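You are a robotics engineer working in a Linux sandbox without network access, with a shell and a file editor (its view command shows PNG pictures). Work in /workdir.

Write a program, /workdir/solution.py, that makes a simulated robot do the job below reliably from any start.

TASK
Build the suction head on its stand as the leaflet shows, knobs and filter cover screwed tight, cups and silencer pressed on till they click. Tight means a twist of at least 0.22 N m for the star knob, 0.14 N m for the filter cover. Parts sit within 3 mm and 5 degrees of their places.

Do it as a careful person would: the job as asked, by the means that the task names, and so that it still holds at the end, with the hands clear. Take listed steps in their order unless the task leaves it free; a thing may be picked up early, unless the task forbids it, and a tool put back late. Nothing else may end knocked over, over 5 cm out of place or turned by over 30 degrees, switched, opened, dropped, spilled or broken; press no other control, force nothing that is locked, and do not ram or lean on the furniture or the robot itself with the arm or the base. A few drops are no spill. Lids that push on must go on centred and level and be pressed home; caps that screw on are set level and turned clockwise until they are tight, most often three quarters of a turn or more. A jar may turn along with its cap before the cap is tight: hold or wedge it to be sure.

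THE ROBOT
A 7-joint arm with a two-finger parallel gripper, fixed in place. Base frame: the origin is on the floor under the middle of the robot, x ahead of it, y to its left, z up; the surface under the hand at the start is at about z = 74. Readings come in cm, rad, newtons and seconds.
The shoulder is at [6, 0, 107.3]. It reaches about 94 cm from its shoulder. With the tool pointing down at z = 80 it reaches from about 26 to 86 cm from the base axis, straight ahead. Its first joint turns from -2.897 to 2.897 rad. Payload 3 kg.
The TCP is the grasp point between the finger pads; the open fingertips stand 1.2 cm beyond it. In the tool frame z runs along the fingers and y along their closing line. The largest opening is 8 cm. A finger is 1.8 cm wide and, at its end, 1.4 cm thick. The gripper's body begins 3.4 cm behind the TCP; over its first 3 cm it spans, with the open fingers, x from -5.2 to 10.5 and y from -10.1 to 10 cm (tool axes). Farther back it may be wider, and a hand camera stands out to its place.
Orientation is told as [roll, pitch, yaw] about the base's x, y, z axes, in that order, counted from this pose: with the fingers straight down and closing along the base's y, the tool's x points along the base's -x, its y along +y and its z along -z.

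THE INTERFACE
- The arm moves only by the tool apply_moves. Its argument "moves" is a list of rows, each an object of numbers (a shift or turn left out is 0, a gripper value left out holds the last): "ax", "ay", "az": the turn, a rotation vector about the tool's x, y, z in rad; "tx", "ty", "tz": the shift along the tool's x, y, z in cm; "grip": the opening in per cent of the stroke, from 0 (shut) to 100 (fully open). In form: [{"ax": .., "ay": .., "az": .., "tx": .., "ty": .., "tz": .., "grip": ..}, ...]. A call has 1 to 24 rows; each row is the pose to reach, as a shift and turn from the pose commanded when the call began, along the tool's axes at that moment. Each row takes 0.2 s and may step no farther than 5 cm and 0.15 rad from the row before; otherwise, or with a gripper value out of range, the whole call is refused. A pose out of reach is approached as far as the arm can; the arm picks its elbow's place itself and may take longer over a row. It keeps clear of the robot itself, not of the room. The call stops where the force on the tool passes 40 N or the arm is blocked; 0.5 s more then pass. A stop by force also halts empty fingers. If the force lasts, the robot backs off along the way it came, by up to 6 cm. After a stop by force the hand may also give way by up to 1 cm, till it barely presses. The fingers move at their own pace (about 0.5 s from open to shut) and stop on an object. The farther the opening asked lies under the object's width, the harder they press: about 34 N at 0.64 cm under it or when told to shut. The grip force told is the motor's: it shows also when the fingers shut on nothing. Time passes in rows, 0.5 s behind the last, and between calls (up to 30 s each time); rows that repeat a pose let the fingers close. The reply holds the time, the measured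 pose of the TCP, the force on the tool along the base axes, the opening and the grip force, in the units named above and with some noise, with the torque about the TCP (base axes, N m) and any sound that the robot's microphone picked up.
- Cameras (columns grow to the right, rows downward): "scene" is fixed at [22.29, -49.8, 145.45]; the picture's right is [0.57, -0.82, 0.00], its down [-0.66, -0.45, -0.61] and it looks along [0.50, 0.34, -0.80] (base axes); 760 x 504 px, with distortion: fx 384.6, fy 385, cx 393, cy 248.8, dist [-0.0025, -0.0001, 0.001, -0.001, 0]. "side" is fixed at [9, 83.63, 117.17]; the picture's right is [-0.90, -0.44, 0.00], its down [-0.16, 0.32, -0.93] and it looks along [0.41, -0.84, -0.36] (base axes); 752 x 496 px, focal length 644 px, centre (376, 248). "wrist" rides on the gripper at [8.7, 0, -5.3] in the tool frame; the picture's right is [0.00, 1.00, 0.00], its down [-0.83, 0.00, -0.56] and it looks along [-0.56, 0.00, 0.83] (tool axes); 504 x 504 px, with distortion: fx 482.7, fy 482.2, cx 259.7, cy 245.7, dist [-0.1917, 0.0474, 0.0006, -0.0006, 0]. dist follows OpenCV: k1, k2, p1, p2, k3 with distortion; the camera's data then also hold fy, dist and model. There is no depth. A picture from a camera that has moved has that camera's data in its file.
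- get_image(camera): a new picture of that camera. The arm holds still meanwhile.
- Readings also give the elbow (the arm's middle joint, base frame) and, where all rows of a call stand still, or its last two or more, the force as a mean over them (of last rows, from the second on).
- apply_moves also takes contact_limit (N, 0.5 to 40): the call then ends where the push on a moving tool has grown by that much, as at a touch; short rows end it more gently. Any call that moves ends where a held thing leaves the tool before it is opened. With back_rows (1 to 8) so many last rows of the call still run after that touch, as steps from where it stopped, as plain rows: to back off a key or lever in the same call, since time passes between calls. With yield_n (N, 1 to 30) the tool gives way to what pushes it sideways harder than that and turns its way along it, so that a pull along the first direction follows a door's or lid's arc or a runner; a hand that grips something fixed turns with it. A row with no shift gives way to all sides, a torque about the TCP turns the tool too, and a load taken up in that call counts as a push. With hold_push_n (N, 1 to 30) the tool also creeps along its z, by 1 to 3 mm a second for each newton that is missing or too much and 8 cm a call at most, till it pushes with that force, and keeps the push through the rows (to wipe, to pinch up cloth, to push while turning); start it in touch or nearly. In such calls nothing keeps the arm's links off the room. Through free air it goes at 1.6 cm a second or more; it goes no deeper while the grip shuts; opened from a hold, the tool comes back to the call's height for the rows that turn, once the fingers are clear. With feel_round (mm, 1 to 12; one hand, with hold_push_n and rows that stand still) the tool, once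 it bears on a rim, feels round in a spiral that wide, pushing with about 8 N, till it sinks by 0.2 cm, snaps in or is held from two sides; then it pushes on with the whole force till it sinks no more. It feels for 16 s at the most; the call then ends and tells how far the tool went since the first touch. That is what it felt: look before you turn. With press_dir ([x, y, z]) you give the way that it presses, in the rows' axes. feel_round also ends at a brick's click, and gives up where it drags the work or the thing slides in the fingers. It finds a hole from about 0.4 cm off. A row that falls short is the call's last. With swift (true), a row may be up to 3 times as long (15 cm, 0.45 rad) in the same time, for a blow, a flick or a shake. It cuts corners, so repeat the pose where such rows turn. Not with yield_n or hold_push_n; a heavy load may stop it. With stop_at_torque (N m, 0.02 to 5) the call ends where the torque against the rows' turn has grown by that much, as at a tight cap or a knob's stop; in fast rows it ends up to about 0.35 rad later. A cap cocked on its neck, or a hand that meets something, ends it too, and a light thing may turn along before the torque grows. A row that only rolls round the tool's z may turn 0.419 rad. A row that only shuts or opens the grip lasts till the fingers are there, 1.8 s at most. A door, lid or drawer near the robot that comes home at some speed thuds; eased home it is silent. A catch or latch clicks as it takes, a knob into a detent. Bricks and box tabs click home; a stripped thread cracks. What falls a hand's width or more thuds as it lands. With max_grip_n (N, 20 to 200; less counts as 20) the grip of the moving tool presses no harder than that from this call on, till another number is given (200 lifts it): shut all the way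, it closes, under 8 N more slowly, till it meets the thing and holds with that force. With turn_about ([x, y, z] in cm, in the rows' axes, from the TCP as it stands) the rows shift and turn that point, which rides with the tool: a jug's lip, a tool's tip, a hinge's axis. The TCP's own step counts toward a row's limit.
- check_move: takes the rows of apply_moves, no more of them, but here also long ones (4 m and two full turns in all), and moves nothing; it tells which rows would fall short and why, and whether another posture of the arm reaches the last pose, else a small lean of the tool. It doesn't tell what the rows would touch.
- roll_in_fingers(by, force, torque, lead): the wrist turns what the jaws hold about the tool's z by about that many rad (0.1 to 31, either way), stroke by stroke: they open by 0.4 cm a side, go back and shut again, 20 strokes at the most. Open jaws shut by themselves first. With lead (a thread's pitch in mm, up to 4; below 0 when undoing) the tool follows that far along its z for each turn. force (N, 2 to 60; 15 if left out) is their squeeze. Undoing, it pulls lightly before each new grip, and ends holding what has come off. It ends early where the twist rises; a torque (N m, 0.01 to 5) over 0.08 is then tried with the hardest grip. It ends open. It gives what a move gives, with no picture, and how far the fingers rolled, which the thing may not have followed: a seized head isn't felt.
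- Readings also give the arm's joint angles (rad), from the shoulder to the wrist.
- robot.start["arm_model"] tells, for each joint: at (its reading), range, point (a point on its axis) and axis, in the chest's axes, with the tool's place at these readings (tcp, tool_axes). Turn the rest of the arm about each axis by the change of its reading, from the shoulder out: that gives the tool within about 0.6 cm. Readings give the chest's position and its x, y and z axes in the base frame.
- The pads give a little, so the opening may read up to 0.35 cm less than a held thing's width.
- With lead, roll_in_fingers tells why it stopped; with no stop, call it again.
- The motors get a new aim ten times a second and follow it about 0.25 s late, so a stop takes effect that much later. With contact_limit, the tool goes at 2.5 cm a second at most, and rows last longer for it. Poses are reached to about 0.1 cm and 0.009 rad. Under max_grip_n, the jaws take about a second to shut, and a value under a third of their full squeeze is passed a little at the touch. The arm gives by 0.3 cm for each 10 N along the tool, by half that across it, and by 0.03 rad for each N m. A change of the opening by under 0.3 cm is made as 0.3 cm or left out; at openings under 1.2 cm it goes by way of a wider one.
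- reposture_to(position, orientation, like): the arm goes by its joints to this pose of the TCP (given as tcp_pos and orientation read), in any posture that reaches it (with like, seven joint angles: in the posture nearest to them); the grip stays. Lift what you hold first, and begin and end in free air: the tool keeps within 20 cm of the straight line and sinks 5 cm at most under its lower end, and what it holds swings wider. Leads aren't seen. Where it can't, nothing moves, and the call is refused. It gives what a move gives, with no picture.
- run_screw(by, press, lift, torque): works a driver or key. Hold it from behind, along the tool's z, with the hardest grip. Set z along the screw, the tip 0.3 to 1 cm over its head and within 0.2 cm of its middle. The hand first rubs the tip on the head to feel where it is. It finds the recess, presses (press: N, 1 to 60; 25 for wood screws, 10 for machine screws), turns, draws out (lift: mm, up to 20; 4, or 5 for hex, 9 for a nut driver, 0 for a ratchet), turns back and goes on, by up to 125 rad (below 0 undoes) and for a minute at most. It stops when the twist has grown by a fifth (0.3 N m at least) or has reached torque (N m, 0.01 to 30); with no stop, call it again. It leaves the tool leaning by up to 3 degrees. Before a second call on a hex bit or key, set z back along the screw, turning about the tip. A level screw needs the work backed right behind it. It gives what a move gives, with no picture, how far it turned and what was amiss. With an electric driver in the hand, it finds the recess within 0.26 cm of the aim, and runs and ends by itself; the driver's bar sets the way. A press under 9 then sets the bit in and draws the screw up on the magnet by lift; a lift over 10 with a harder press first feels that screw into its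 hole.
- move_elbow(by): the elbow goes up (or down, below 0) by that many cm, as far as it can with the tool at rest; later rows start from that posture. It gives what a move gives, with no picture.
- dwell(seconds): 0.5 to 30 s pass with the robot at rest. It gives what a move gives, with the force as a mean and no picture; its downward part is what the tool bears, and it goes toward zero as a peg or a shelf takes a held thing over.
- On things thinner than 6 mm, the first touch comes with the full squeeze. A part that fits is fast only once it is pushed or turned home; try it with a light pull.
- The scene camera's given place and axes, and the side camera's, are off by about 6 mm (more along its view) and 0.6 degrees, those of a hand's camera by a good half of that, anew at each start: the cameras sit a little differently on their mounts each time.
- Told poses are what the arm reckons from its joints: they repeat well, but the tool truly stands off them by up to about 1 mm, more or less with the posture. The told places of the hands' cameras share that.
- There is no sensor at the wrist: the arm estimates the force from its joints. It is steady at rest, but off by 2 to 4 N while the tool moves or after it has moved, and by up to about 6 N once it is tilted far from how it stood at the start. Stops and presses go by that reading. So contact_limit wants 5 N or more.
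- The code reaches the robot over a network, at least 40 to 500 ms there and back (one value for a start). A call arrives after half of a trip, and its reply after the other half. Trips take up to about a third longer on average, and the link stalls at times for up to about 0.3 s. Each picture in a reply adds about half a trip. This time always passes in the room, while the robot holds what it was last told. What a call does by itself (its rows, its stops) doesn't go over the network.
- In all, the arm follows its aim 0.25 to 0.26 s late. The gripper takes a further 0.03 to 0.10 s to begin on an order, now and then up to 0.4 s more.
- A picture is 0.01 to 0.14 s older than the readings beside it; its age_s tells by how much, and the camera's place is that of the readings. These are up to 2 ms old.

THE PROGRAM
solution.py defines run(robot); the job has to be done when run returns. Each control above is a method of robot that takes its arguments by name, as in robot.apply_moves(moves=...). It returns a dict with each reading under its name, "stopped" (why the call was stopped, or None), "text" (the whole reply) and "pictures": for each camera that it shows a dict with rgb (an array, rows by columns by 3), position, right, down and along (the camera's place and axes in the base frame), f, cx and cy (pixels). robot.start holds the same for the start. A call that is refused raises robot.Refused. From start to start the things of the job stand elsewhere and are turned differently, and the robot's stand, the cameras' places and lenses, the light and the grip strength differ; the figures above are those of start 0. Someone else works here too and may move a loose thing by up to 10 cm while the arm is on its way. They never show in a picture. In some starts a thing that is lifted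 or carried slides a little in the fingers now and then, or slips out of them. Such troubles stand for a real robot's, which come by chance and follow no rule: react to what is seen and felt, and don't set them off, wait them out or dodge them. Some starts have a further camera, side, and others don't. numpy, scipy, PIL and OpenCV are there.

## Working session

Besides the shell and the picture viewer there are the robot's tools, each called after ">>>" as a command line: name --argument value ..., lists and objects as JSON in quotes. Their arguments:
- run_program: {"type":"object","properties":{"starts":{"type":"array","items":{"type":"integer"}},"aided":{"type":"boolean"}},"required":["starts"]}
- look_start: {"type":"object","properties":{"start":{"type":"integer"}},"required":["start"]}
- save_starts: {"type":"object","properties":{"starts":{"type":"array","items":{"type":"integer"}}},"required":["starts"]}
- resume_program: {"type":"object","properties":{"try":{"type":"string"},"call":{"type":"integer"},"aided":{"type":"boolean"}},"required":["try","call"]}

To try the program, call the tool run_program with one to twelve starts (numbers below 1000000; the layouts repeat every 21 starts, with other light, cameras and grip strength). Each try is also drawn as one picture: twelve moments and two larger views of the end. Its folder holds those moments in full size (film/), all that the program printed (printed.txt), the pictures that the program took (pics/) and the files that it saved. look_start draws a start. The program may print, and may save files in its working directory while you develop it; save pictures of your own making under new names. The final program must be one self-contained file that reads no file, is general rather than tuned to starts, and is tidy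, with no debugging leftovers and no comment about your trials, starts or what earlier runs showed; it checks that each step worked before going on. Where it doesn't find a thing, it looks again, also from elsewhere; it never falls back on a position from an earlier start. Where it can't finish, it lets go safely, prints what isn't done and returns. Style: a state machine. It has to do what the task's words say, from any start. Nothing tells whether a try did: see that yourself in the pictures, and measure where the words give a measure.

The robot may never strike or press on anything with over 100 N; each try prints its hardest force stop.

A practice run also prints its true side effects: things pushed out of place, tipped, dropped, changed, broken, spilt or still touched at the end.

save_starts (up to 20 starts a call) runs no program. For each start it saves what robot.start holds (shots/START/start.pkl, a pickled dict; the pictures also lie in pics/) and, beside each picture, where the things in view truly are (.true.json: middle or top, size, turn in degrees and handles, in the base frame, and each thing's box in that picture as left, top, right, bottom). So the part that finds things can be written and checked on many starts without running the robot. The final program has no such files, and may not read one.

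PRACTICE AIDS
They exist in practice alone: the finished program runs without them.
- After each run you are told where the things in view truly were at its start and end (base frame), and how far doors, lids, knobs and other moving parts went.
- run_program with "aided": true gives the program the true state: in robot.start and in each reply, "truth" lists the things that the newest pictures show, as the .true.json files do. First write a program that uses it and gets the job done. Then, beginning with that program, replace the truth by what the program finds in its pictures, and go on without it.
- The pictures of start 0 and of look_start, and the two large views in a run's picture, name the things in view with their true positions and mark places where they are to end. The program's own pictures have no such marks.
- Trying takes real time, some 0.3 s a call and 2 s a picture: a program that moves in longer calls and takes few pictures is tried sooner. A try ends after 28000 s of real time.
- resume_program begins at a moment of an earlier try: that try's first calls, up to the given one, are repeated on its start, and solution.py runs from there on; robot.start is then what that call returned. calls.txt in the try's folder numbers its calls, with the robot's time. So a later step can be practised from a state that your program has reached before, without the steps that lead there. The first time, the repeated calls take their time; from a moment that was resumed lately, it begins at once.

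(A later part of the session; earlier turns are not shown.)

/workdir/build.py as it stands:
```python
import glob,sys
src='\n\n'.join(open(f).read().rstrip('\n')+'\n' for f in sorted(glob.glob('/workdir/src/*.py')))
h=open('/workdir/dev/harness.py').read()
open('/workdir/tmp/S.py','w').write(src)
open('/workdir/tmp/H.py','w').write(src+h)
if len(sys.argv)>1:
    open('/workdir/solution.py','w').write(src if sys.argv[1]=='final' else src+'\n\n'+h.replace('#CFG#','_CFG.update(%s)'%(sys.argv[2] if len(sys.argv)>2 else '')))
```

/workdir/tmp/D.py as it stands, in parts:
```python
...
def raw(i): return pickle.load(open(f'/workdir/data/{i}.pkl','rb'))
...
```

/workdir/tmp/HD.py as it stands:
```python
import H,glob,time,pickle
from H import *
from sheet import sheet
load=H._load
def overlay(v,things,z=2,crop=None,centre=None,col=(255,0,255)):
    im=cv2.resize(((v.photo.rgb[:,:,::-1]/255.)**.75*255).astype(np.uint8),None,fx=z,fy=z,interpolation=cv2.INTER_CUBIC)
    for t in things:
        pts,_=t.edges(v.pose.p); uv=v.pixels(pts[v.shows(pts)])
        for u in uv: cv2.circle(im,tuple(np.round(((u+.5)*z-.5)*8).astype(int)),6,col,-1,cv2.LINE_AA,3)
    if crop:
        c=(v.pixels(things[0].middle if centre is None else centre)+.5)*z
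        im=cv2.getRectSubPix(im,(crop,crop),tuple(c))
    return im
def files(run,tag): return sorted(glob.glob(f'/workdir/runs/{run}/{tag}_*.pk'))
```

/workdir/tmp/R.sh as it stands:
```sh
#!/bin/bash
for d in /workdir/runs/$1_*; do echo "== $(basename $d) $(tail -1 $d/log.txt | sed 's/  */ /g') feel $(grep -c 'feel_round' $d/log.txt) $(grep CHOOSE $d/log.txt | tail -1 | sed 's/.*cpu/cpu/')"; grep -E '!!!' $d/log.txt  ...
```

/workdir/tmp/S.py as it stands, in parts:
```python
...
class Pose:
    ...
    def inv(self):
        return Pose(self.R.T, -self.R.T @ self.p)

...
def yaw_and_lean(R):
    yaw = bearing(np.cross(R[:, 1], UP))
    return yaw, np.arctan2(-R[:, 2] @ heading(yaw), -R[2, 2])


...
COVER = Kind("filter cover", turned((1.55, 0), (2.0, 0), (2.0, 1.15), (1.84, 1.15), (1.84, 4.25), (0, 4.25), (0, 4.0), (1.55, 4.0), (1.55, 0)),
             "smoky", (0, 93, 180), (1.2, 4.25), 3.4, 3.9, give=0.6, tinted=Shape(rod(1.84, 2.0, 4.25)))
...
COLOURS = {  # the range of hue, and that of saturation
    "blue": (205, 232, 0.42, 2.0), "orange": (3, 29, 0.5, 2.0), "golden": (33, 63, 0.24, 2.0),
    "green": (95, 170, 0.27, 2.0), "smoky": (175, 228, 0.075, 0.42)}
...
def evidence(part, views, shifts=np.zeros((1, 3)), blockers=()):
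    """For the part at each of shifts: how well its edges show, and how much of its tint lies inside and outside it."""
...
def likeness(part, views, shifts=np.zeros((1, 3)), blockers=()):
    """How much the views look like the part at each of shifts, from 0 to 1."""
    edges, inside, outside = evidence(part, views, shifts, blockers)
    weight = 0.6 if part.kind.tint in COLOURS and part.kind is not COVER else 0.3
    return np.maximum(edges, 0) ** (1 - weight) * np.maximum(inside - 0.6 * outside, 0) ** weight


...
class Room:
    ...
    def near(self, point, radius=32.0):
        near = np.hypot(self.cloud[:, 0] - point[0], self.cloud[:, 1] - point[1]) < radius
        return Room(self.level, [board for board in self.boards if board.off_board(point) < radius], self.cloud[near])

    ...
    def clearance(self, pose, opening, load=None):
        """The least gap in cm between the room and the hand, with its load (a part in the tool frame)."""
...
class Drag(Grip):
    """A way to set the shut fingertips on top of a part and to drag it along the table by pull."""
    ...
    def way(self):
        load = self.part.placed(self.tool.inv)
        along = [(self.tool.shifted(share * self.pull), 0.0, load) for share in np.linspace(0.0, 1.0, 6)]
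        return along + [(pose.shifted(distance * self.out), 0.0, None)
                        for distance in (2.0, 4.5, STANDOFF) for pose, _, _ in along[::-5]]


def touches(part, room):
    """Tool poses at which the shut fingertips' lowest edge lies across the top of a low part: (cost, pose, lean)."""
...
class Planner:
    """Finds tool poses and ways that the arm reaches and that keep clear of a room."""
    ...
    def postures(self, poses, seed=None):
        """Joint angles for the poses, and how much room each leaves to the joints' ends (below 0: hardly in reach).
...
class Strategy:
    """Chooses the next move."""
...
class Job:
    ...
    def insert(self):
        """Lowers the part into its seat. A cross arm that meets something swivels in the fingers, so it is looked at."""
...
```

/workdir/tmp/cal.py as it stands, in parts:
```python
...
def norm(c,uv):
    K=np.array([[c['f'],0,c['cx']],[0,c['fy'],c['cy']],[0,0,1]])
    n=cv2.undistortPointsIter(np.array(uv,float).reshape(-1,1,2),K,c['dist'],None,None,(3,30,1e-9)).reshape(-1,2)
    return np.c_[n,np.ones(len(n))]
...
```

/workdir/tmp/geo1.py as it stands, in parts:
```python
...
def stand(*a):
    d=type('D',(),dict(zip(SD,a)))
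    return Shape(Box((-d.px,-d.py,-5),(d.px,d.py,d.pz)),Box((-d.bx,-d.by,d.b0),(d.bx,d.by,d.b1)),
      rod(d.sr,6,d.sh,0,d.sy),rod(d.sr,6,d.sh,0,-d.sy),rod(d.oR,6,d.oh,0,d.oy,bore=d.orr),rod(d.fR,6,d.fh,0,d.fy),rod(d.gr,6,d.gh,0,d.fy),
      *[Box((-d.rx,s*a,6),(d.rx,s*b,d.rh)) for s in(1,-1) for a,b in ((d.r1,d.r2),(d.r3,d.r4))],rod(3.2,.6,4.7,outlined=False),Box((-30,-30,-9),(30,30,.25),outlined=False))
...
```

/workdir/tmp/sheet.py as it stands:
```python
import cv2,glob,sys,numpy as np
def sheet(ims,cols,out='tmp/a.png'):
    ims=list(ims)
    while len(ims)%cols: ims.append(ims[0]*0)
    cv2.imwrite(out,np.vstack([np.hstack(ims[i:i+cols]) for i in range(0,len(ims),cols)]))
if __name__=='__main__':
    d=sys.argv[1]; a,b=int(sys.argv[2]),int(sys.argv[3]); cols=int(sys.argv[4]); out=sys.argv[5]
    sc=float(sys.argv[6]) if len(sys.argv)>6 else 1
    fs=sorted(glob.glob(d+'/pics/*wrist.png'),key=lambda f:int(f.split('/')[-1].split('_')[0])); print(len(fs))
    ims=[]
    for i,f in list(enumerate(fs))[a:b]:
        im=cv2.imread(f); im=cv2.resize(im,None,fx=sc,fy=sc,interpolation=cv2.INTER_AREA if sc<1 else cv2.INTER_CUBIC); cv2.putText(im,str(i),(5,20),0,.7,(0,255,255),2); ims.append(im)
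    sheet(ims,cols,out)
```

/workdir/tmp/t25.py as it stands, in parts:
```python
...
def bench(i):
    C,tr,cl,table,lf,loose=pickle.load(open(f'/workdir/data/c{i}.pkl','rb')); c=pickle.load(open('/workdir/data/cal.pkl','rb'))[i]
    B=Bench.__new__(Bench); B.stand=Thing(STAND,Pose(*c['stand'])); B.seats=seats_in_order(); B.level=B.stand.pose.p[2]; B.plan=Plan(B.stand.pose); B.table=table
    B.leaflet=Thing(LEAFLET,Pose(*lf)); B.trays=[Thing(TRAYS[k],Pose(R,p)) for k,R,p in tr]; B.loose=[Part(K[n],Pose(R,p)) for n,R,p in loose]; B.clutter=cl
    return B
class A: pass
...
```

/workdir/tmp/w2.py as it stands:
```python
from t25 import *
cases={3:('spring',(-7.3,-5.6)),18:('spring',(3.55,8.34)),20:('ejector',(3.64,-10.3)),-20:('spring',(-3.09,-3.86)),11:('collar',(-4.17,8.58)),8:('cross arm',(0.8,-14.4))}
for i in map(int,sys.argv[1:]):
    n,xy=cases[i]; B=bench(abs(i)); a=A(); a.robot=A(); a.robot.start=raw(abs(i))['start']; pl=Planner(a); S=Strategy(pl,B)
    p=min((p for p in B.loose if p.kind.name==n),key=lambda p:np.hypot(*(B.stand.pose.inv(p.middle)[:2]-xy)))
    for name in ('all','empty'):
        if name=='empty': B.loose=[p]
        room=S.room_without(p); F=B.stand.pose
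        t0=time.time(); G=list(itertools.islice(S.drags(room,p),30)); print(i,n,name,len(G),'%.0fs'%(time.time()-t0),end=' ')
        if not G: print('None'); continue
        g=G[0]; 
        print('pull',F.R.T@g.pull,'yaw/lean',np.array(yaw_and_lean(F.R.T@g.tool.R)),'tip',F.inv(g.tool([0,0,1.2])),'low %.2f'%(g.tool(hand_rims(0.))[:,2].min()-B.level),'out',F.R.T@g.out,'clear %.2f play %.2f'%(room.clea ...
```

```bash
cd /workdir && cat > tmp/w3.py <<'E'
from t25 import *
i=18; B=bench(i); a=A(); a.robot=A(); a.robot.start=raw(i)['start']; pl=Planner(a); S=Strategy(pl,B)
part=min((p for p in B.loose if p.kind.name=='spring'),key=lambda p:np.hypot(*(B.stand.pose.inv(p.middle)[:2]-(3.55,8.34))))
room=B.room([]).near(part.middle,40); F=B.stand.pose
print(F.R.T@part.pose.axis)
for c,t,l in touches(part,room):
    d=Drag(part,t,0.,.5*l,F.R@[0,8.,0])
    print(np.array(yaw_and_lean(F.R.T@t.R)),F.inv(t([-.9*np.sign(l),0,1.2])),np.array([room.clearance(*s) for s in d.way]),pl.postures([t,d.standoff])[1],pl.postures([t])[0][0,3])
E
cd tmp && python3 w3.py
```

```text
[-0.12 -0.99  0.  ]
[0.26 0.75] [3.55 8.34 1.56] [-0.6   0.4   0.4   0.4   0.4   0.4   2.81  0.3   3.    1.11  3.    3.  ] [0.47 0.28] 1.0964454694533379
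[0.26 0.75] [3.66 9.23 1.56] [-0.6   0.4   0.4   0.4   0.4   0.4   2.82  0.38  3.    1.23  3.    3.  ] [0.46 0.28] 1.09313634124193
[0.26 0.85] [3.55 8.34 1.56] [-0.6   0.4   0.4   0.4   0.4   0.4   2.79  0.48  3.    1.45  3.    3.  ] [ 0.25 -1.  ] 0.8570878032149127
[0.26 0.85] [3.66 9.23 1.56] [-0.6   0.4   0.4   0.4   0.4   0.4   2.78  0.58  3.    1.56  3.    3.  ] [ 0.24 -1.  ] 0.8502269147015865
[0.26 0.92] [3.55 8.34 1.56] [-0.6   0.4   0.4   0.4   0.4   0.4   2.09  0.61  2.25  1.67  2.48  3.  ] [-0.14 -1.  ] 0.46646872373984916
[0.26 0.92] [3.66 9.23 1.56] [-0.6   0.4   0.4   0.4   0.4   0.4   1.92  0.72  2.08  1.78  2.34  2.89] [-1. -1.] 0.46684022810546644
[0.39 0.75] [3.66 9.23 1.56] [-0.6   0.4   0.4   0.4   0.4   0.4   2.81  0.29  3.    1.04  3.    2.93] [0.5  0.39] 1.1660919991179934
[0.39 0.85] [3.55 8.34 1.56] [-0.6   0.4   0.4   0.4   0.4   0.4   2.79  0.38  3.    1.25  3.    3.  ] [0.37 0.05] 0.9792246024423792
[0.39 0.85] [3.66 9.23 1.56] [-0.6   0.4   0.4   0.4   0.4   0.4   2.57  0.45  3.    1.35  3.    3.  ] [0.37 0.02] 0.9712017301597822
[0.39 0.92] [3.55 8.34 1.56] [-0.6   0.4   0.4   0.4   0.4   0.4   2.11  0.46  2.34  1.46  2.58  3.  ] [ 0.19 -1.  ] 0.7900570931328849
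[0.39 0.92] [3.66 9.23 1.56] [-0.6   0.4   0.4   0.4   0.4   0.4   1.95  0.56  2.18  1.57  2.43  3.  ] [ 0.17 -1.  ] 0.775699984624591
[0.52 0.85] [3.66 9.23 1.56] [-0.6   0.4   0.4   0.4   0.4   0.4   2.05  0.35  3.    1.15  3.    3.  ] [0.44 0.28] 1.0881091984775404
[0.52 0.92] [3.55 8.34 1.56] [-0.6   0.4   0.4   0.4   0.4   0.4   1.76  0.36  2.75  1.24  3.    3.  ] [0.36 0.02] 0.9638831128905276
[0.52 0.92] [3.66 9.23 1.56] [-0.6   0.4   0.4   0.4   0.4   0.21  1.64  0.44  2.58  1.35  2.88  3.  ] [ 0.35 -0.03] 0.9519092762782873
[0.66 0.92] [3.66 9.23 1.56] [-0.6   0.4   0.4   0.4   0.4  -0.31  1.41  0.31  3.    1.13  3.    2.93] [0.43 0.31] 1.0974270534990331
```

```bash
cd /workdir && python3 - <<'E'
import sys; sys.path.insert(0,'tmp'); from ed import *
sub('f_plan','''0.0, load) for share in np.linspace(0.0, 1.0, 6)]''','''0.0, load if share else None) for share in np.linspace(0.0, 1.0, 6)]''')
E
python3 build.py dev "most=4, stop_after=1" && cd tmp && python3 w2.py 18 && cat > w6.py <<'E'
from HD import *
(o,t)=load('/workdir/runs/019_start18/seen_0208.pk'); part,views=o
v=views[0]; print(evidence(part,[v]), likeness(part,[v]))
a=overlay(v,[part],3,500); b=overlay(v,[],3,500,part.middle)
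sheet([a,b],2,'/workdir/tmp/o.png')
E
python3 w6.py
```

```text
18 spring all 29 1s pull [ 0.99  7.94 -0.  ] yaw/lean [0.26 0.75] tip [2.92 8.17 2.17] low 1.56 out [0.35 0.1  0.93] clear 0.63 play 0.10 ease [0.47 0.28] [ 0.72  1.11 -0.07  1.1  -0.19  1.64 -0.32]
18 spring empty 30 1s pull [ 4.68  6.49 -0.  ] yaw/lean [0.26 0.75] tip [2.92 8.17 2.17] low 1.56 out [0.35 0.1  0.93] clear 0.63 play 0.10 ease [0.47 0.28] [ 0.72  1.11 -0.07  1.1  -0.19  1.64 -0.32]
[[0.51]
 [0.14]
 [0.42]] [0.]
```

View /workdir/tmp/o.png

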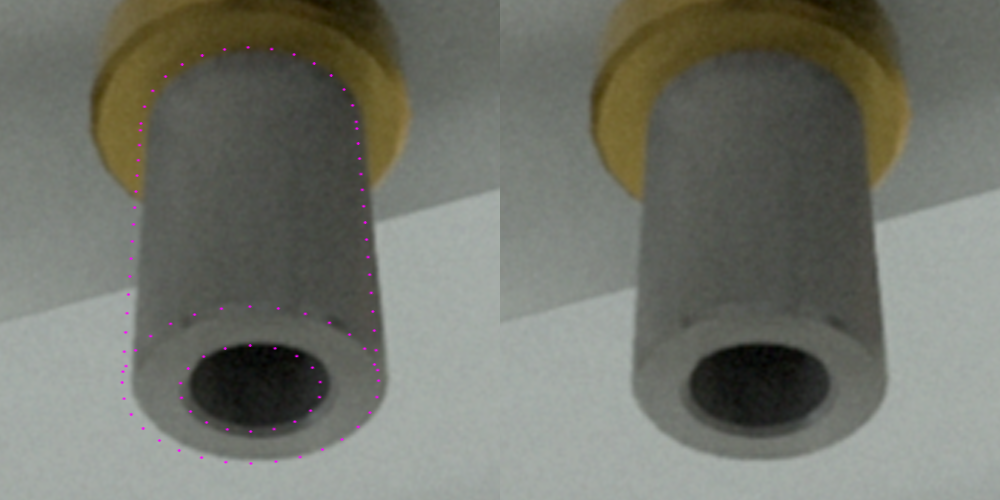

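```bash
cd /workdir && python3 - <<'E'
import sys; sys.path.insert(0,'tmp'); from ed import *
sub('d_vision2','''    weight = 0.6 if part.kind.tint in COLOURS and part.kind is not COVER else 0.3
''','''    shaded = part.kind.tint == "pale" and all(np.linalg.norm(view.pose.p - part.middle) < 20.0 for view in views)
    weight = 0.0 if shaded else 0.6 if part.kind.tint in COLOURS and part.kind is not COVER else 0.3
''')
sub('d_vision2','''    """How much the views look like the part at each of shifts, from 0 to 1."""''','''    """How much the views look like the part at each of shifts, from 0 to 1; right under the hand nothing looks pale."""''')
E
python3 build.py dev "most=4"
```

```text
(no output)
```

>>> run_program --starts '[18,3,2,6,14,16]' --aided true

```text
start 18: the program ran to its end; ended at 1979 s after 940 calls; force stops 0; side effects: none; picture: runs/021_start18/film.png
truly, at the start (base frame, cm): cross arm middle [76.0, 12.9, 77.1], turned 146.0 degrees; plunger spring middle [24.7, 45.7, 76.3], turned -59.0 degrees; brass collar middle [27.4, 32.6, 74.5], turned -96.0 degrees; plunger spring middle [56.7, 34.6, 74.7], turned 39.0 degrees; brass collar middle [49.0, 15.1, 74.5], turned 48.0 degrees; cross arm middle [79.1, -16.2, 77.1], turned 63.0 degrees; plunger spring middle [59.4, 47.8, 75.3], turned 28.0 degrees; brass collar middle [32.0, 44.5, 75.5], turned 145.0 degrees; plunger spring middle [20.4, 47.3, 75.3], turned -91.0 degrees; brass collar middle [41.3, 68.3, 74.5], turned 4.0 degrees; filter element middle [87.8, 2.9, 76.5], turned -9.0 degrees; vacuum ejector middle [51.8, 9.6, 76.1], turned 136.0 degrees; star knob middle [65.4, 15.2, 75.2], turned 173.0 degrees; bellows cup middle [33.4, 63.2, 75.3], turned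 -55.0 degrees; bellows cup middle [46.4, 22.6, 75.3], turned -75.0 degrees; star knob middle [91.0, -8.5, 75.2], turned 138.0 degrees
truly, at the end (base frame, cm): cross arm middle [53.4, 32.9, 84.1], turned 135.0 degrees; plunger spring middle [71.4, 24.0, 83.9], turned -159.0 degrees; brass collar middle [71.5, 24.0, 85.7], turned -127.0 degrees; plunger spring middle [58.1, 37.6, 83.9], turned 14.0 degrees; brass collar middle [62.2, 14.9, 85.7], turned 39.0 degrees; cross arm middle [66.9, 19.4, 84.1], turned -45.0 degrees; plunger spring middle [62.3, 14.9, 83.9], turned -4.0 degrees; brass collar middle [48.9, 28.3, 85.7], turned 115.0 degrees; plunger spring middle [48.9, 28.3, 83.9], turned -89.0 degrees; brass collar middle [58.1, 37.5, 85.7], turned -26.0 degrees; filter element middle [58.4, 27.9, 83.3], turned 21.0 degrees; vacuum ejector middle [62.6, 23.7, 83.1], turned 136.0 degrees; star knob middle [66.8, 19.4, 83.4], turned 11.0 degrees; bellows cup middle [48.9, 28.3, 87.6], turned -84.0 degrees; bellows cup middle [62.3, 14.8, 87.6], turned -73.0 degrees; star knob middle [53.4, 32.9, 83.4], turned -141.0 degrees
Setback in drag: the spring has stuck
Setback in approach: the spring is not where it was
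The suction head is built.

start 3: the program ran to its end; ended at 1586 s after 825 calls; force stops 0; side effects: none; picture: runs/021_start3/film.png
truly, at the start (base frame, cm): cross arm middle [52.3, 31.4, 77.1], turned -57.0 degrees; plunger spring middle [41.2, 57.8, 75.3], turned -118.0 degrees; brass collar middle [24.4, 45.4, 74.5], turned 89.0 degrees; plunger spring middle [41.3, 34.7, 74.7], turned -38.0 degrees; brass collar middle [1.4, 67.7, 74.5], turned -117.0 degrees; cross arm middle [62.5, 29.8, 77.1], turned -30.0 degrees; plunger spring middle [30.0, 67.3, 76.3], turned -149.0 degrees; brass collar middle [17.0, 46.3, 74.5], turned 35.0 degrees; plunger spring middle [28.6, 35.4, 75.3], turned 76.0 degrees; brass collar middle [14.0, 52.8, 74.5], turned -65.0 degrees; filter element middle [53.0, 6.2, 75.5], turned 20.0 degrees; vacuum ejector middle [72.6, 29.6, 76.1], turned 22.0 degrees; star knob middle [42.5, 20.0, 75.2], turned -8.0 degrees; bellows cup middle [21.2, 57.0, 76.3], turned -146.0 degrees; bellows cup middle [50.0, 56.5, 75.3], turned 26.0 degrees; star knob middle [50.9, 16.8, 75.2], turned 16.0 degrees
truly, at the end (base frame, cm): cross arm middle [35.7, 50.6, 84.1], turned -45.0 degrees; plunger spring middle [44.5, 32.7, 83.9], turned -143.0 degrees; brass collar middle [44.5, 32.5, 85.7], turned 102.0 degrees; plunger spring middle [53.8, 41.6, 83.9], turned 101.0 degrees; brass collar middle [40.3, 55.1, 85.7], turned -144.0 degrees; cross arm middle [49.2, 37.1, 84.1], turned -46.0 degrees; plunger spring middle [40.4, 55.2, 83.9], turned 120.0 degrees; brass collar middle [53.9, 41.7, 85.7], turned -11.0 degrees; plunger spring middle [31.0, 46.1, 83.9], turned 77.0 degrees; brass collar middle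 [31.1, 46.0, 85.7], turned -65.0 degrees; filter element middle [40.7, 45.6, 83.3], turned 66.0 degrees; vacuum ejector middle [44.9, 41.4, 83.1], turned 52.0 degrees; star knob middle [49.1, 37.1, 83.4], turned -1.0 degrees; bellows cup middle [53.8, 41.7, 87.6], turned 138.0 degrees; bellows cup middle [44.5, 32.6, 87.6], turned -109.0 degrees; star knob middle [35.7, 50.6, 83.4], turned -88.0 degrees
Setback in carry: the star knob has slipped out
The suction head is built.

start 2: the program ran to its end; ended at 2142 s after 1018 calls; force stops 1, the hardest at 40 N; side effects: none; picture: runs/021_start2/film.png
truly, at the start (base frame, cm): cross arm middle [38.0, 35.4, 77.1], turned 33.0 degrees; plunger spring middle [36.2, 24.0, 75.3], turned 68.0 degrees; brass collar middle [41.7, 77.2, 74.5], turned -140.0 degrees; plunger spring middle [32.0, 45.8, 75.3], turned -96.0 degrees; brass collar middle [41.4, 52.2, 74.5], turned -120.0 degrees; cross arm middle [50.7, 22.0, 77.1], turned -95.0 degrees; plunger spring middle [44.0, 55.5, 75.3], turned -173.0 degrees; brass collar middle [28.3, 70.9, 75.5], turned -47.0 degrees; plunger spring middle [6.9, 54.1, 75.3], turned 90.0 degrees; brass collar middle [63.1, 45.9, 74.5], turned -38.0 degrees; filter element middle [68.7, 11.7, 76.5], turned 32.0 degrees; vacuum ejector middle [56.7, 12.3, 76.1], turned -93.0 degrees; star knob middle [81.7, 3.2, 75.2], turned 44.0 degrees; bellows cup middle [26.6, 46.6, 75.5], turned -149.0 degrees; bellows cup middle [43.0, 65.1, 75.3], turned -127.0 degrees; star knob middle [80.7, 43.4, 75.2], turned -142.0 degrees
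truly, at the end (base frame, cm): cross arm middle [52.7, 33.6, 84.1], turned -45.0 degrees; plunger spring middle [57.3, 38.2, 83.9], turned 59.0 degrees; brass collar middle [43.8, 51.7, 85.7], turned 80.0 degrees; plunger spring middle [48.1, 28.9, 83.9], turned 129.0 degrees; brass collar middle [34.7, 42.5, 85.7], turned -99.0 degrees; cross arm middle [39.2, 47.1, 84.1], turned -45.0 degrees; plunger spring middle [43.9, 51.7, 83.9], turned 142.0 degrees; brass collar middle [57.3, 38.1, 85.7], turned -32.0 degrees; plunger spring middle [34.7, 42.5, 83.9], turned 59.0 degrees; brass collar middle [48.1, 28.9, 85.7], turned -23.0 degrees; filter element middle [44.2, 42.0, 83.3], turned 47.0 degrees; vacuum ejector middle [48.4, 37.9, 83.1], turned -77.0 degrees; star knob middle [52.7, 33.6, 83.4], turned 7.0 degrees; bellows cup middle [43.8, 51.7, 87.6], turned -34.0 degrees; bellows cup middle [34.6, 42.5, 87.6], turned -129.0 degrees; star knob middle [39.2, 47.0, 83.4], turned -149.0 degrees
Setback in grasp: the fingers did not get the spring right
The suction head is built.

start 6: the program ran to its end; ended at 2566 s after 1315 calls; force stops 0; side effects: none; picture: runs/021_start6/film.png
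truly, at the start (base frame, cm): cross arm middle [49.4, 25.3, 77.1], turned -159.0 degrees; plunger spring middle [24.2, 44.6, 75.3], turned -173.0 degrees; brass collar middle [43.4, 76.5, 74.5], turned -147.0 degrees; plunger spring middle [61.4, 52.6, 75.3], turned -96.0 degrees; brass collar middle [30.2, 42.6, 74.5], turned 100.0 degrees; cross arm middle [72.4, 31.9, 77.1], turned -46.0 degrees; plunger spring middle [40.9, 71.3, 75.3], turned -141.0 degrees; brass collar middle [53.3, 61.1, 74.5], turned 125.0 degrees; plunger spring middle [17.1, 49.8, 75.3], turned -30.0 degrees; brass collar middle [28.1, 57.0, 75.5], turned 122.0 degrees; filter element middle [63.1, 36.2, 75.5], turned 157.0 degrees; vacuum ejector middle [55.5, 13.2, 76.1], turned 45.0 degrees; star knob middle [55.8, 47.8, 75.2], turned -130.0 degrees; bellows cup middle [24.4, 62.0, 76.3], turned 55.0 degrees; bellows cup middle [37.2, 34.9, 75.3], turned 119.0 degrees; star knob middle [58.6, 7.9, 75.2], turned -95.0 degrees
truly, at the end (base frame, cm): cross arm middle [56.2, 37.1, 84.1], turned -45.0 degrees; plunger spring middle [60.9, 41.7, 83.9], turned 149.0 degrees; brass collar middle [47.4, 55.2, 85.7], turned 83.0 degrees; plunger spring middle [51.6, 32.5, 83.9], turned -104.0 degrees; brass collar middle [51.6, 32.5, 85.7], turned 58.0 degrees; cross arm middle [42.7, 50.5, 84.1], turned -45.0 degrees; plunger spring middle [38.2, 46.0, 83.9], turned -128.0 degrees; brass collar middle [60.8, 41.6, 85.7], turned 80.0 degrees; plunger spring middle [47.3, 55.1, 83.9], turned -59.0 degrees; brass collar middle [38.2, 46.0, 85.7], turned 170.0 degrees; filter element middle [47.7, 45.6, 83.3], turned -107.0 degrees; vacuum ejector middle [52.0, 41.4, 83.1], turned 126.0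 degrees; star knob middle [56.2, 37.1, 83.4], turned 68.0 degrees; bellows cup middle [57.2, 21.5, 75.4], turned -31.0 degrees; bellows cup middle [51.6, 32.5, 87.6], turned 104.0 degrees; star knob middle [42.8, 50.6, 83.4], turned -94.0 degrees
Setback in park: the silencer has slipped out
Setback in carry: the cup has slipped out
Setback in grasp: the cup has slipped out
Not done: cup

start 14: the program ran to its end; ended at 2881 s after 1523 calls; force stops 1, the hardest at 40 N; side effects: none; picture: runs/021_start14/film.png
truly, at the start (base frame, cm): cross arm middle [57.4, 13.5, 77.1], turned -169.0 degrees; plunger spring middle [29.5, 43.8, 74.7], turned -91.0 degrees; brass collar middle [46.0, 61.1, 75.1], turned 87.0 degrees; plunger spring middle [28.3, 17.4, 75.3], turned 112.0 degrees; brass collar middle [45.6, 36.7, 74.5], turned 172.0 degrees; cross arm middle [44.3, 1.5, 77.1], turned 158.0 degrees; plunger spring middle [61.9, 53.0, 75.3], turned 175.0 degrees; brass collar middle [60.2, 28.9, 74.5], turned 125.0 degrees; plunger spring middle [40.6, 70.3, 75.3], turned 124.0 degrees; brass collar middle [35.8, 61.1, 75.1], turned -55.0 degrees; filter element middle [31.2, 9.8, 75.5], turned -102.0 degrees; vacuum ejector middle [36.7, 18.2, 75.1], turned -92.0 degrees; star knob middle [68.3, -6.3, 75.2], turned 140.0 degrees; bellows cup middle [29.0, 65.2, 75.3], turned 83.0 degrees; bellows cup middle [28.5, 48.7, 75.3], turned 173.0 degrees; star knob middle [57.9, -7.7, 75.2], turned 169.0 degrees
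truly, at the end (base frame, cm): cross arm middle [45.9, 11.5, 84.1], turned -90.0 degrees; plunger spring middle [52.5, 30.5, 83.9], turned 179.0 degrees; brass collar middle [39.4, 30.6, 85.7], turned 117.0 degrees; plunger spring middle [39.4, 30.6, 83.9], turned 77.0 degrees; brass collar middle [39.5, 11.5, 85.7], turned -112.0 degrees; cross arm middle [45.9, 30.5, 84.1], turned -90.0 degrees; plunger spring middle [39.5, 11.5, 83.9], turned -80.0 degrees; brass collar middle [52.4, 11.6, 85.7], turned -152.0 degrees; plunger spring middle [52.4, 11.6, 83.9], turned 81.0 degrees; brass collar middle [52.4, 30.4, 85.7], turned -48.0 degrees; filter element middle [45.9, 23.5, 83.3], turned -86.0 degrees; vacuum ejector middle [46.0, 17.5, 83.1], turned -113.0 degrees; star knob middle [46.0, 11.5, 83.4], turned -161.0 degrees; bellows cup middle [29.0, 65.2, 75.3], turned 83.0 degrees; bellows cup middle [28.5, 48.7, 75.3], turned 173.0 degrees; star knob middle [46.0, 30.5, 83.4], turned -171.0 degrees
Setback in park: the silencer has slipped out
Setback in park: the collar has slipped out
Setback in grasp: the collar has slipped out
Setback in press: the hand can't get at the cup
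Setback in press: the hand can't get at the cup
Setback in press: the hand can't get at the cup
Setback in press: the hand can't get at the cup
Not done: cup, cup, cup, cup

start 16: the program ran to its end; ended at 1608 s after 862 calls; force stops 0; side effects: none; picture: runs/021_start16/film.png
truly, at the start (base frame, cm): cross arm middle [60.3, 20.7, 77.1], turned -36.0 degrees; plunger spring middle [45.1, 33.9, 76.3], turned 65.0 degrees; brass collar middle [5.1, 53.5, 74.5], turned 91.0 degrees; plunger spring middle [16.4, 54.7, 76.3], turned 120.0 degrees; brass collar middle [38.2, 32.1, 74.5], turned 77.0 degrees; cross arm middle [65.6, 17.8, 77.1], turned -45.0 degrees; plunger spring middle [17.0, 65.0, 75.3], turned 29.0 degrees; brass collar middle [18.5, 41.1, 74.5], turned 28.0 degrees; plunger spring middle [26.0, 73.0, 75.3], turned 105.0 degrees; brass collar middle [21.2, 48.0, 75.5], turned 8.0 degrees; filter element middle [66.1, -4.1, 75.5], turned -177.0 degrees; vacuum ejector middle [76.9, -9.1, 76.1], turned 100.0 degrees; star knob middle [78.1, 8.1, 76.2], turned -87.0 degrees; bellows cup middle [39.8, 36.8, 75.4], turned 62.0 degrees; bellows cup middle [11.1, 48.7, 75.3], turned -145.0 degrees; star knob middle [91.2, 8.9, 75.2], turned -26.0 degrees
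truly, at the end (base frame, cm): cross arm middle [56.3, 30.1, 84.1], turned -46.0 degrees; plunger spring middle [51.6, 25.5, 83.9], turned 110.0 degrees; brass collar middle [47.4, 48.2, 85.7], turned 44.0 degrees; plunger spring middle [61.0, 34.7, 83.9], turned 119.0 degrees; brass collar middle [51.6, 25.6, 85.7], turned 2.0 degrees; cross arm middle [42.8, 43.5, 84.1], turned -45.0 degrees; plunger spring middle [47.3, 48.1, 83.9], turned -30.0 degrees; brass collar middle [60.9, 34.6, 85.7], turned -16.0 degrees; plunger spring middle [38.2, 38.9, 83.9], turned 26.0 degrees; brass collar middle [38.2, 39.0, 85.7], turned -14.0 degrees; filter element middle [47.7, 38.5, 83.3], turned -131.0 degrees; vacuum ejector middle [52.0, 34.3, 83.1], turned 145.0 degrees; star knob middle [56.2, 30.1, 83.4], turned -115.0 degrees; bellows cup middle [47.4, 48.1, 87.6], turned -49.0 degrees; bellows cup middle [38.2, 38.9, 87.6], turned -178.0 degrees; star knob middle [42.8, 43.5, 83.4], turned -37.0 degrees
The suction head is built.
```

```bash
cd /workdir; tmp/R.sh 021; grep -h "limit at 40" runs/021_start*/log.txt | sed 's/  */ /g' | cut -c1-200; for s in 6 ; do grep -E ">>|!!!|study" runs/021_start$s/log.txt | sed 's/  */ /g' | cut -c1-200 | tail -22; done; tail -5 runs/021_start6/log.txt | cut -c1-200
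```

```text
== 021_start14 1523 2881.1 END 16 setbacks 7 turned [np.float64(19.3), np.float64(38.8), np.float64(39.0)] feel 8 cpu 306 mem 661
 292 613.9 !!! park Setback('the silencer has slipped out') 
 771 1564.1 !!! park Setback('the collar has slipped out') 
1196 2351.8 !!! grasp Setback('the collar has slipped out') 
1382 2686.1 !!! press Setback("the hand can't get at the cup") 
1429 2747.4 !!! press Setback("the hand can't get at the cup") 
1476 2814.4 !!! press Setback("the hand can't get at the cup") 
1523 2881.1 !!! press Setback("the hand can't get at the cup") 
== 021_start16  862 1607.5 END 20 setbacks 0 turned [np.float64(19.3), np.float64(38.6), np.float64(38.7)] feel 10 cpu 125 mem 532
== 021_start18  940 1978.7 END 20 setbacks 2 turned [np.float64(19.3), np.float64(39.1), np.float64(38.7)] feel 7 cpu 200 mem 645
 113 298.9 !!! drag Setback('the spring has stuck') 
 640 1407.2 !!! approach Setback('the spring is not where it was') 
== 021_start2 1018 2141.7 END 20 setbacks 1 turned [np.float64(19.1), np.float64(38.7), np.float64(38.5)] feel 5 cpu 171 mem 610
 680 1433.5 !!! grasp Setback('the fingers did not get the spring right') 
== 021_start3  825 1586.1 END 20 setbacks 1 turned [np.float64(19.2), np.float64(39.1), np.float64(38.7)] feel 10 cpu 152 mem 585
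 423 853.1 !!! carry Setback('the star knob has slipped out') 
== 021_start6 1315 2565.4 END 19 setbacks 3 turned [np.float64(19.1), np.float64(38.7), np.float64(38.6)] feel 8 cpu 218 mem 646
 223 497.6 !!! park Setback('the silencer has slipped out') 
 719 1485.4 !!! carry Setback('the cup has slipped out') 
1099 2166.3 !!! grasp Setback('the cup has slipped out') 
 55 89.8 . apply 14 {'contact_limit': 6.0} [45.79 26.58 82.19] F [ 1. 4. -1.] Mz 0.10 w 0.00 g 0 q [ 1.1 0.3 -0.5 2.5 0.4 0.4 -1.2] row 10: the force on the tool passed its limit at 40 N (the readings
 218 523.0 . apply 1 [44.16 42. 84.88] F [-1. -1. -1.] Mz -0.11 w 4.33 g 0 q [ 0.4 0.4 0.4 2.1 -0.3 0.6 -1.4] row 1: the force on the tool passed its limit at 40 N (the readings are from after the sto
 985 1959.3 >> cup [59.78 24.97 75.38] t180 to table 180 yaw/lean [0.06 0.6 ] open 5.4 slant 0.00 skew 0.00 at [ -6.11 -20.58 1.34]
1000 1986.9 >> cup [59.76 24.9 75.38] t180 to table 180 yaw/lean [-0.08 0.6 ] open 5.4 slant 0.00 skew 0.00 at [ -6.18 -20.62 1.34]
1015 2014.0 >> cup [59.78 24.93 75.38] t180 to table 180 yaw/lean [0.05 0.6 ] open 5.4 slant 0.00 skew 0.00 at [ -6.14 -20.61 1.34]
1030 2041.1 >> cup [59.8 25.01 75.38] t180 to table 180 yaw/lean [-0.16 0.6 ] open 5.4 slant 0.00 skew 0.00 at [ -6.07 -20.57 1.34]
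1045 2068.4 >> cup [59.94 24.89 75.38] t180 to table 180 yaw/lean [-0.09 0.6 ] open 5.4 slant 0.00 skew 0.00 at [ -6.05 -20.75 1.34]
1060 2095.3 >> cup [59.95 24.86 75.38] t180 to table 180 yaw/lean [0.04 0.6 ] open 5.4 slant 0.00 skew 0.00 at [ -6.07 -20.78 1.34]
1075 2121.9 >> cup [60.11 24.89 75.38] t180 to table 180 yaw/lean [-0.09 0.6 ] open 5.4 slant 0.00 skew 0.00 at [ -5.93 -20.87 1.34]
1090 2149.3 >> cup [59.93 24.91 75.38] t180 to table 180 yaw/lean [-0.07 0.6 ] open 5.4 slant 0.00 skew 0.00 at [ -6.04 -20.72 1.34]
1099 2166.3 !!! grasp Setback('the cup has slipped out') 
1145 2229.8 study 23 views 3s trays 2 doubts 1 1 of 1 cup [62.15 24.67 75.38] t180
1150 2246.7 study 25 views 3s trays 2 doubts 1 1 of 1 cup [62.11 24.66 75.38] t180
1150 2246.7 >> cup [62.11 24.66 75.38] t180 to table 180 yaw/lean [-0.03 0.3 ] open 5.4 slant 0.00 skew 0.00 at [ -4.68 -22.44 1.34]
1165 2279.2 >> cup [57.12 20.32 75.38] t180 to table 180 yaw/lean [0.28 0.6 ] open 5.4 slant 0.00 skew -0.00 at [-11.28 -21.99 1.34]
1180 2307.0 >> cup [57.02 21.52 75.38] t180 to table 180 yaw/lean [-0.05 0.6 ] open 5.4 slant 0.00 skew 0.00 at [-10.5 -21.06 1.34]
1195 2333.9 >> cup [57.08 21.55 75.38] t180 to table 180 yaw/lean [0.19 0.3 ] open 5.4 slant 0.00 skew 0.00 at [-10.44 -21.09 1.34]
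1210 2361.8 >> cup [57.06 21.52 75.38] t180 to table 180 yaw/lean [ 1.14 -0.15] open 5.4 slant 0.00 skew -0.00 at [-10.48 -21.1 1.34]
1225 2394.0 >> cup [57.28 21.49 75.38] t180 to table 180 yaw/lean [0.15 0.6 ] open 5.4 slant 0.00 skew 0.00 at [-10.34 -21.27 1.34]
1240 2423.0 >> cup [57.1 21.56 75.38] t180 to table 180 yaw/lean [0.32 0.6 ] open 5.4 slant 0.00 skew 0.00 at [-10.42 -21.09 1.34]
1255 2450.3 >> cup [57.14 21.5 75.38] t180 to table 180 yaw/lean [0.09 0.45] open 5.4 slant 0.00 skew 0.00 at [-10.43 -21.16 1.34]
1270 2477.7 >> cup [57.02 21.51 75.38] t180 to table 180 yaw/lean [ 0.97 -0.3 ] open 5.4 slant 0.00 skew -0.00 at [-10.5 -21.07 1.34]
1285 2509.9 >> cup [57.37 21.35 75.38] t180 to table 180 yaw/lean [0.07 0.45] open 5.4 slant 0.00 skew -0.00 at [-10.37 -21.43 1.34]
1300 2538.3 >> cup [57.16 21.48 75.38] t180 to table 180 yaw/lean [0.08 0.3 ] open 5.4 slant 0.00 skew -0.00 at [-10.43 -21.19 1.34]
1314 2565.4       . apply 6  [59.47 21.51 82.85] F [-2.  2. -2.] Mz -0.04 w 4.83 g 0 q [ 0.   0.6  0.4  1.9 -0.1  1.   0.4] 
1315 2565.4     relocated 0.90 cup [57.29 21.53 75.38] t180 moved [ 0.09 -0.03  0.  ] true-est [-0.09 -0.03  0.02] tilt 180
1315 2565.4 CHOOSE cpu 218 mem 646
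1315 2565.4 GIVE_UP 
1315 2565.4 END 19 setbacks 3 turned [np.float64(19.1), np.float64(38.7), np.float64(38.6)]
```

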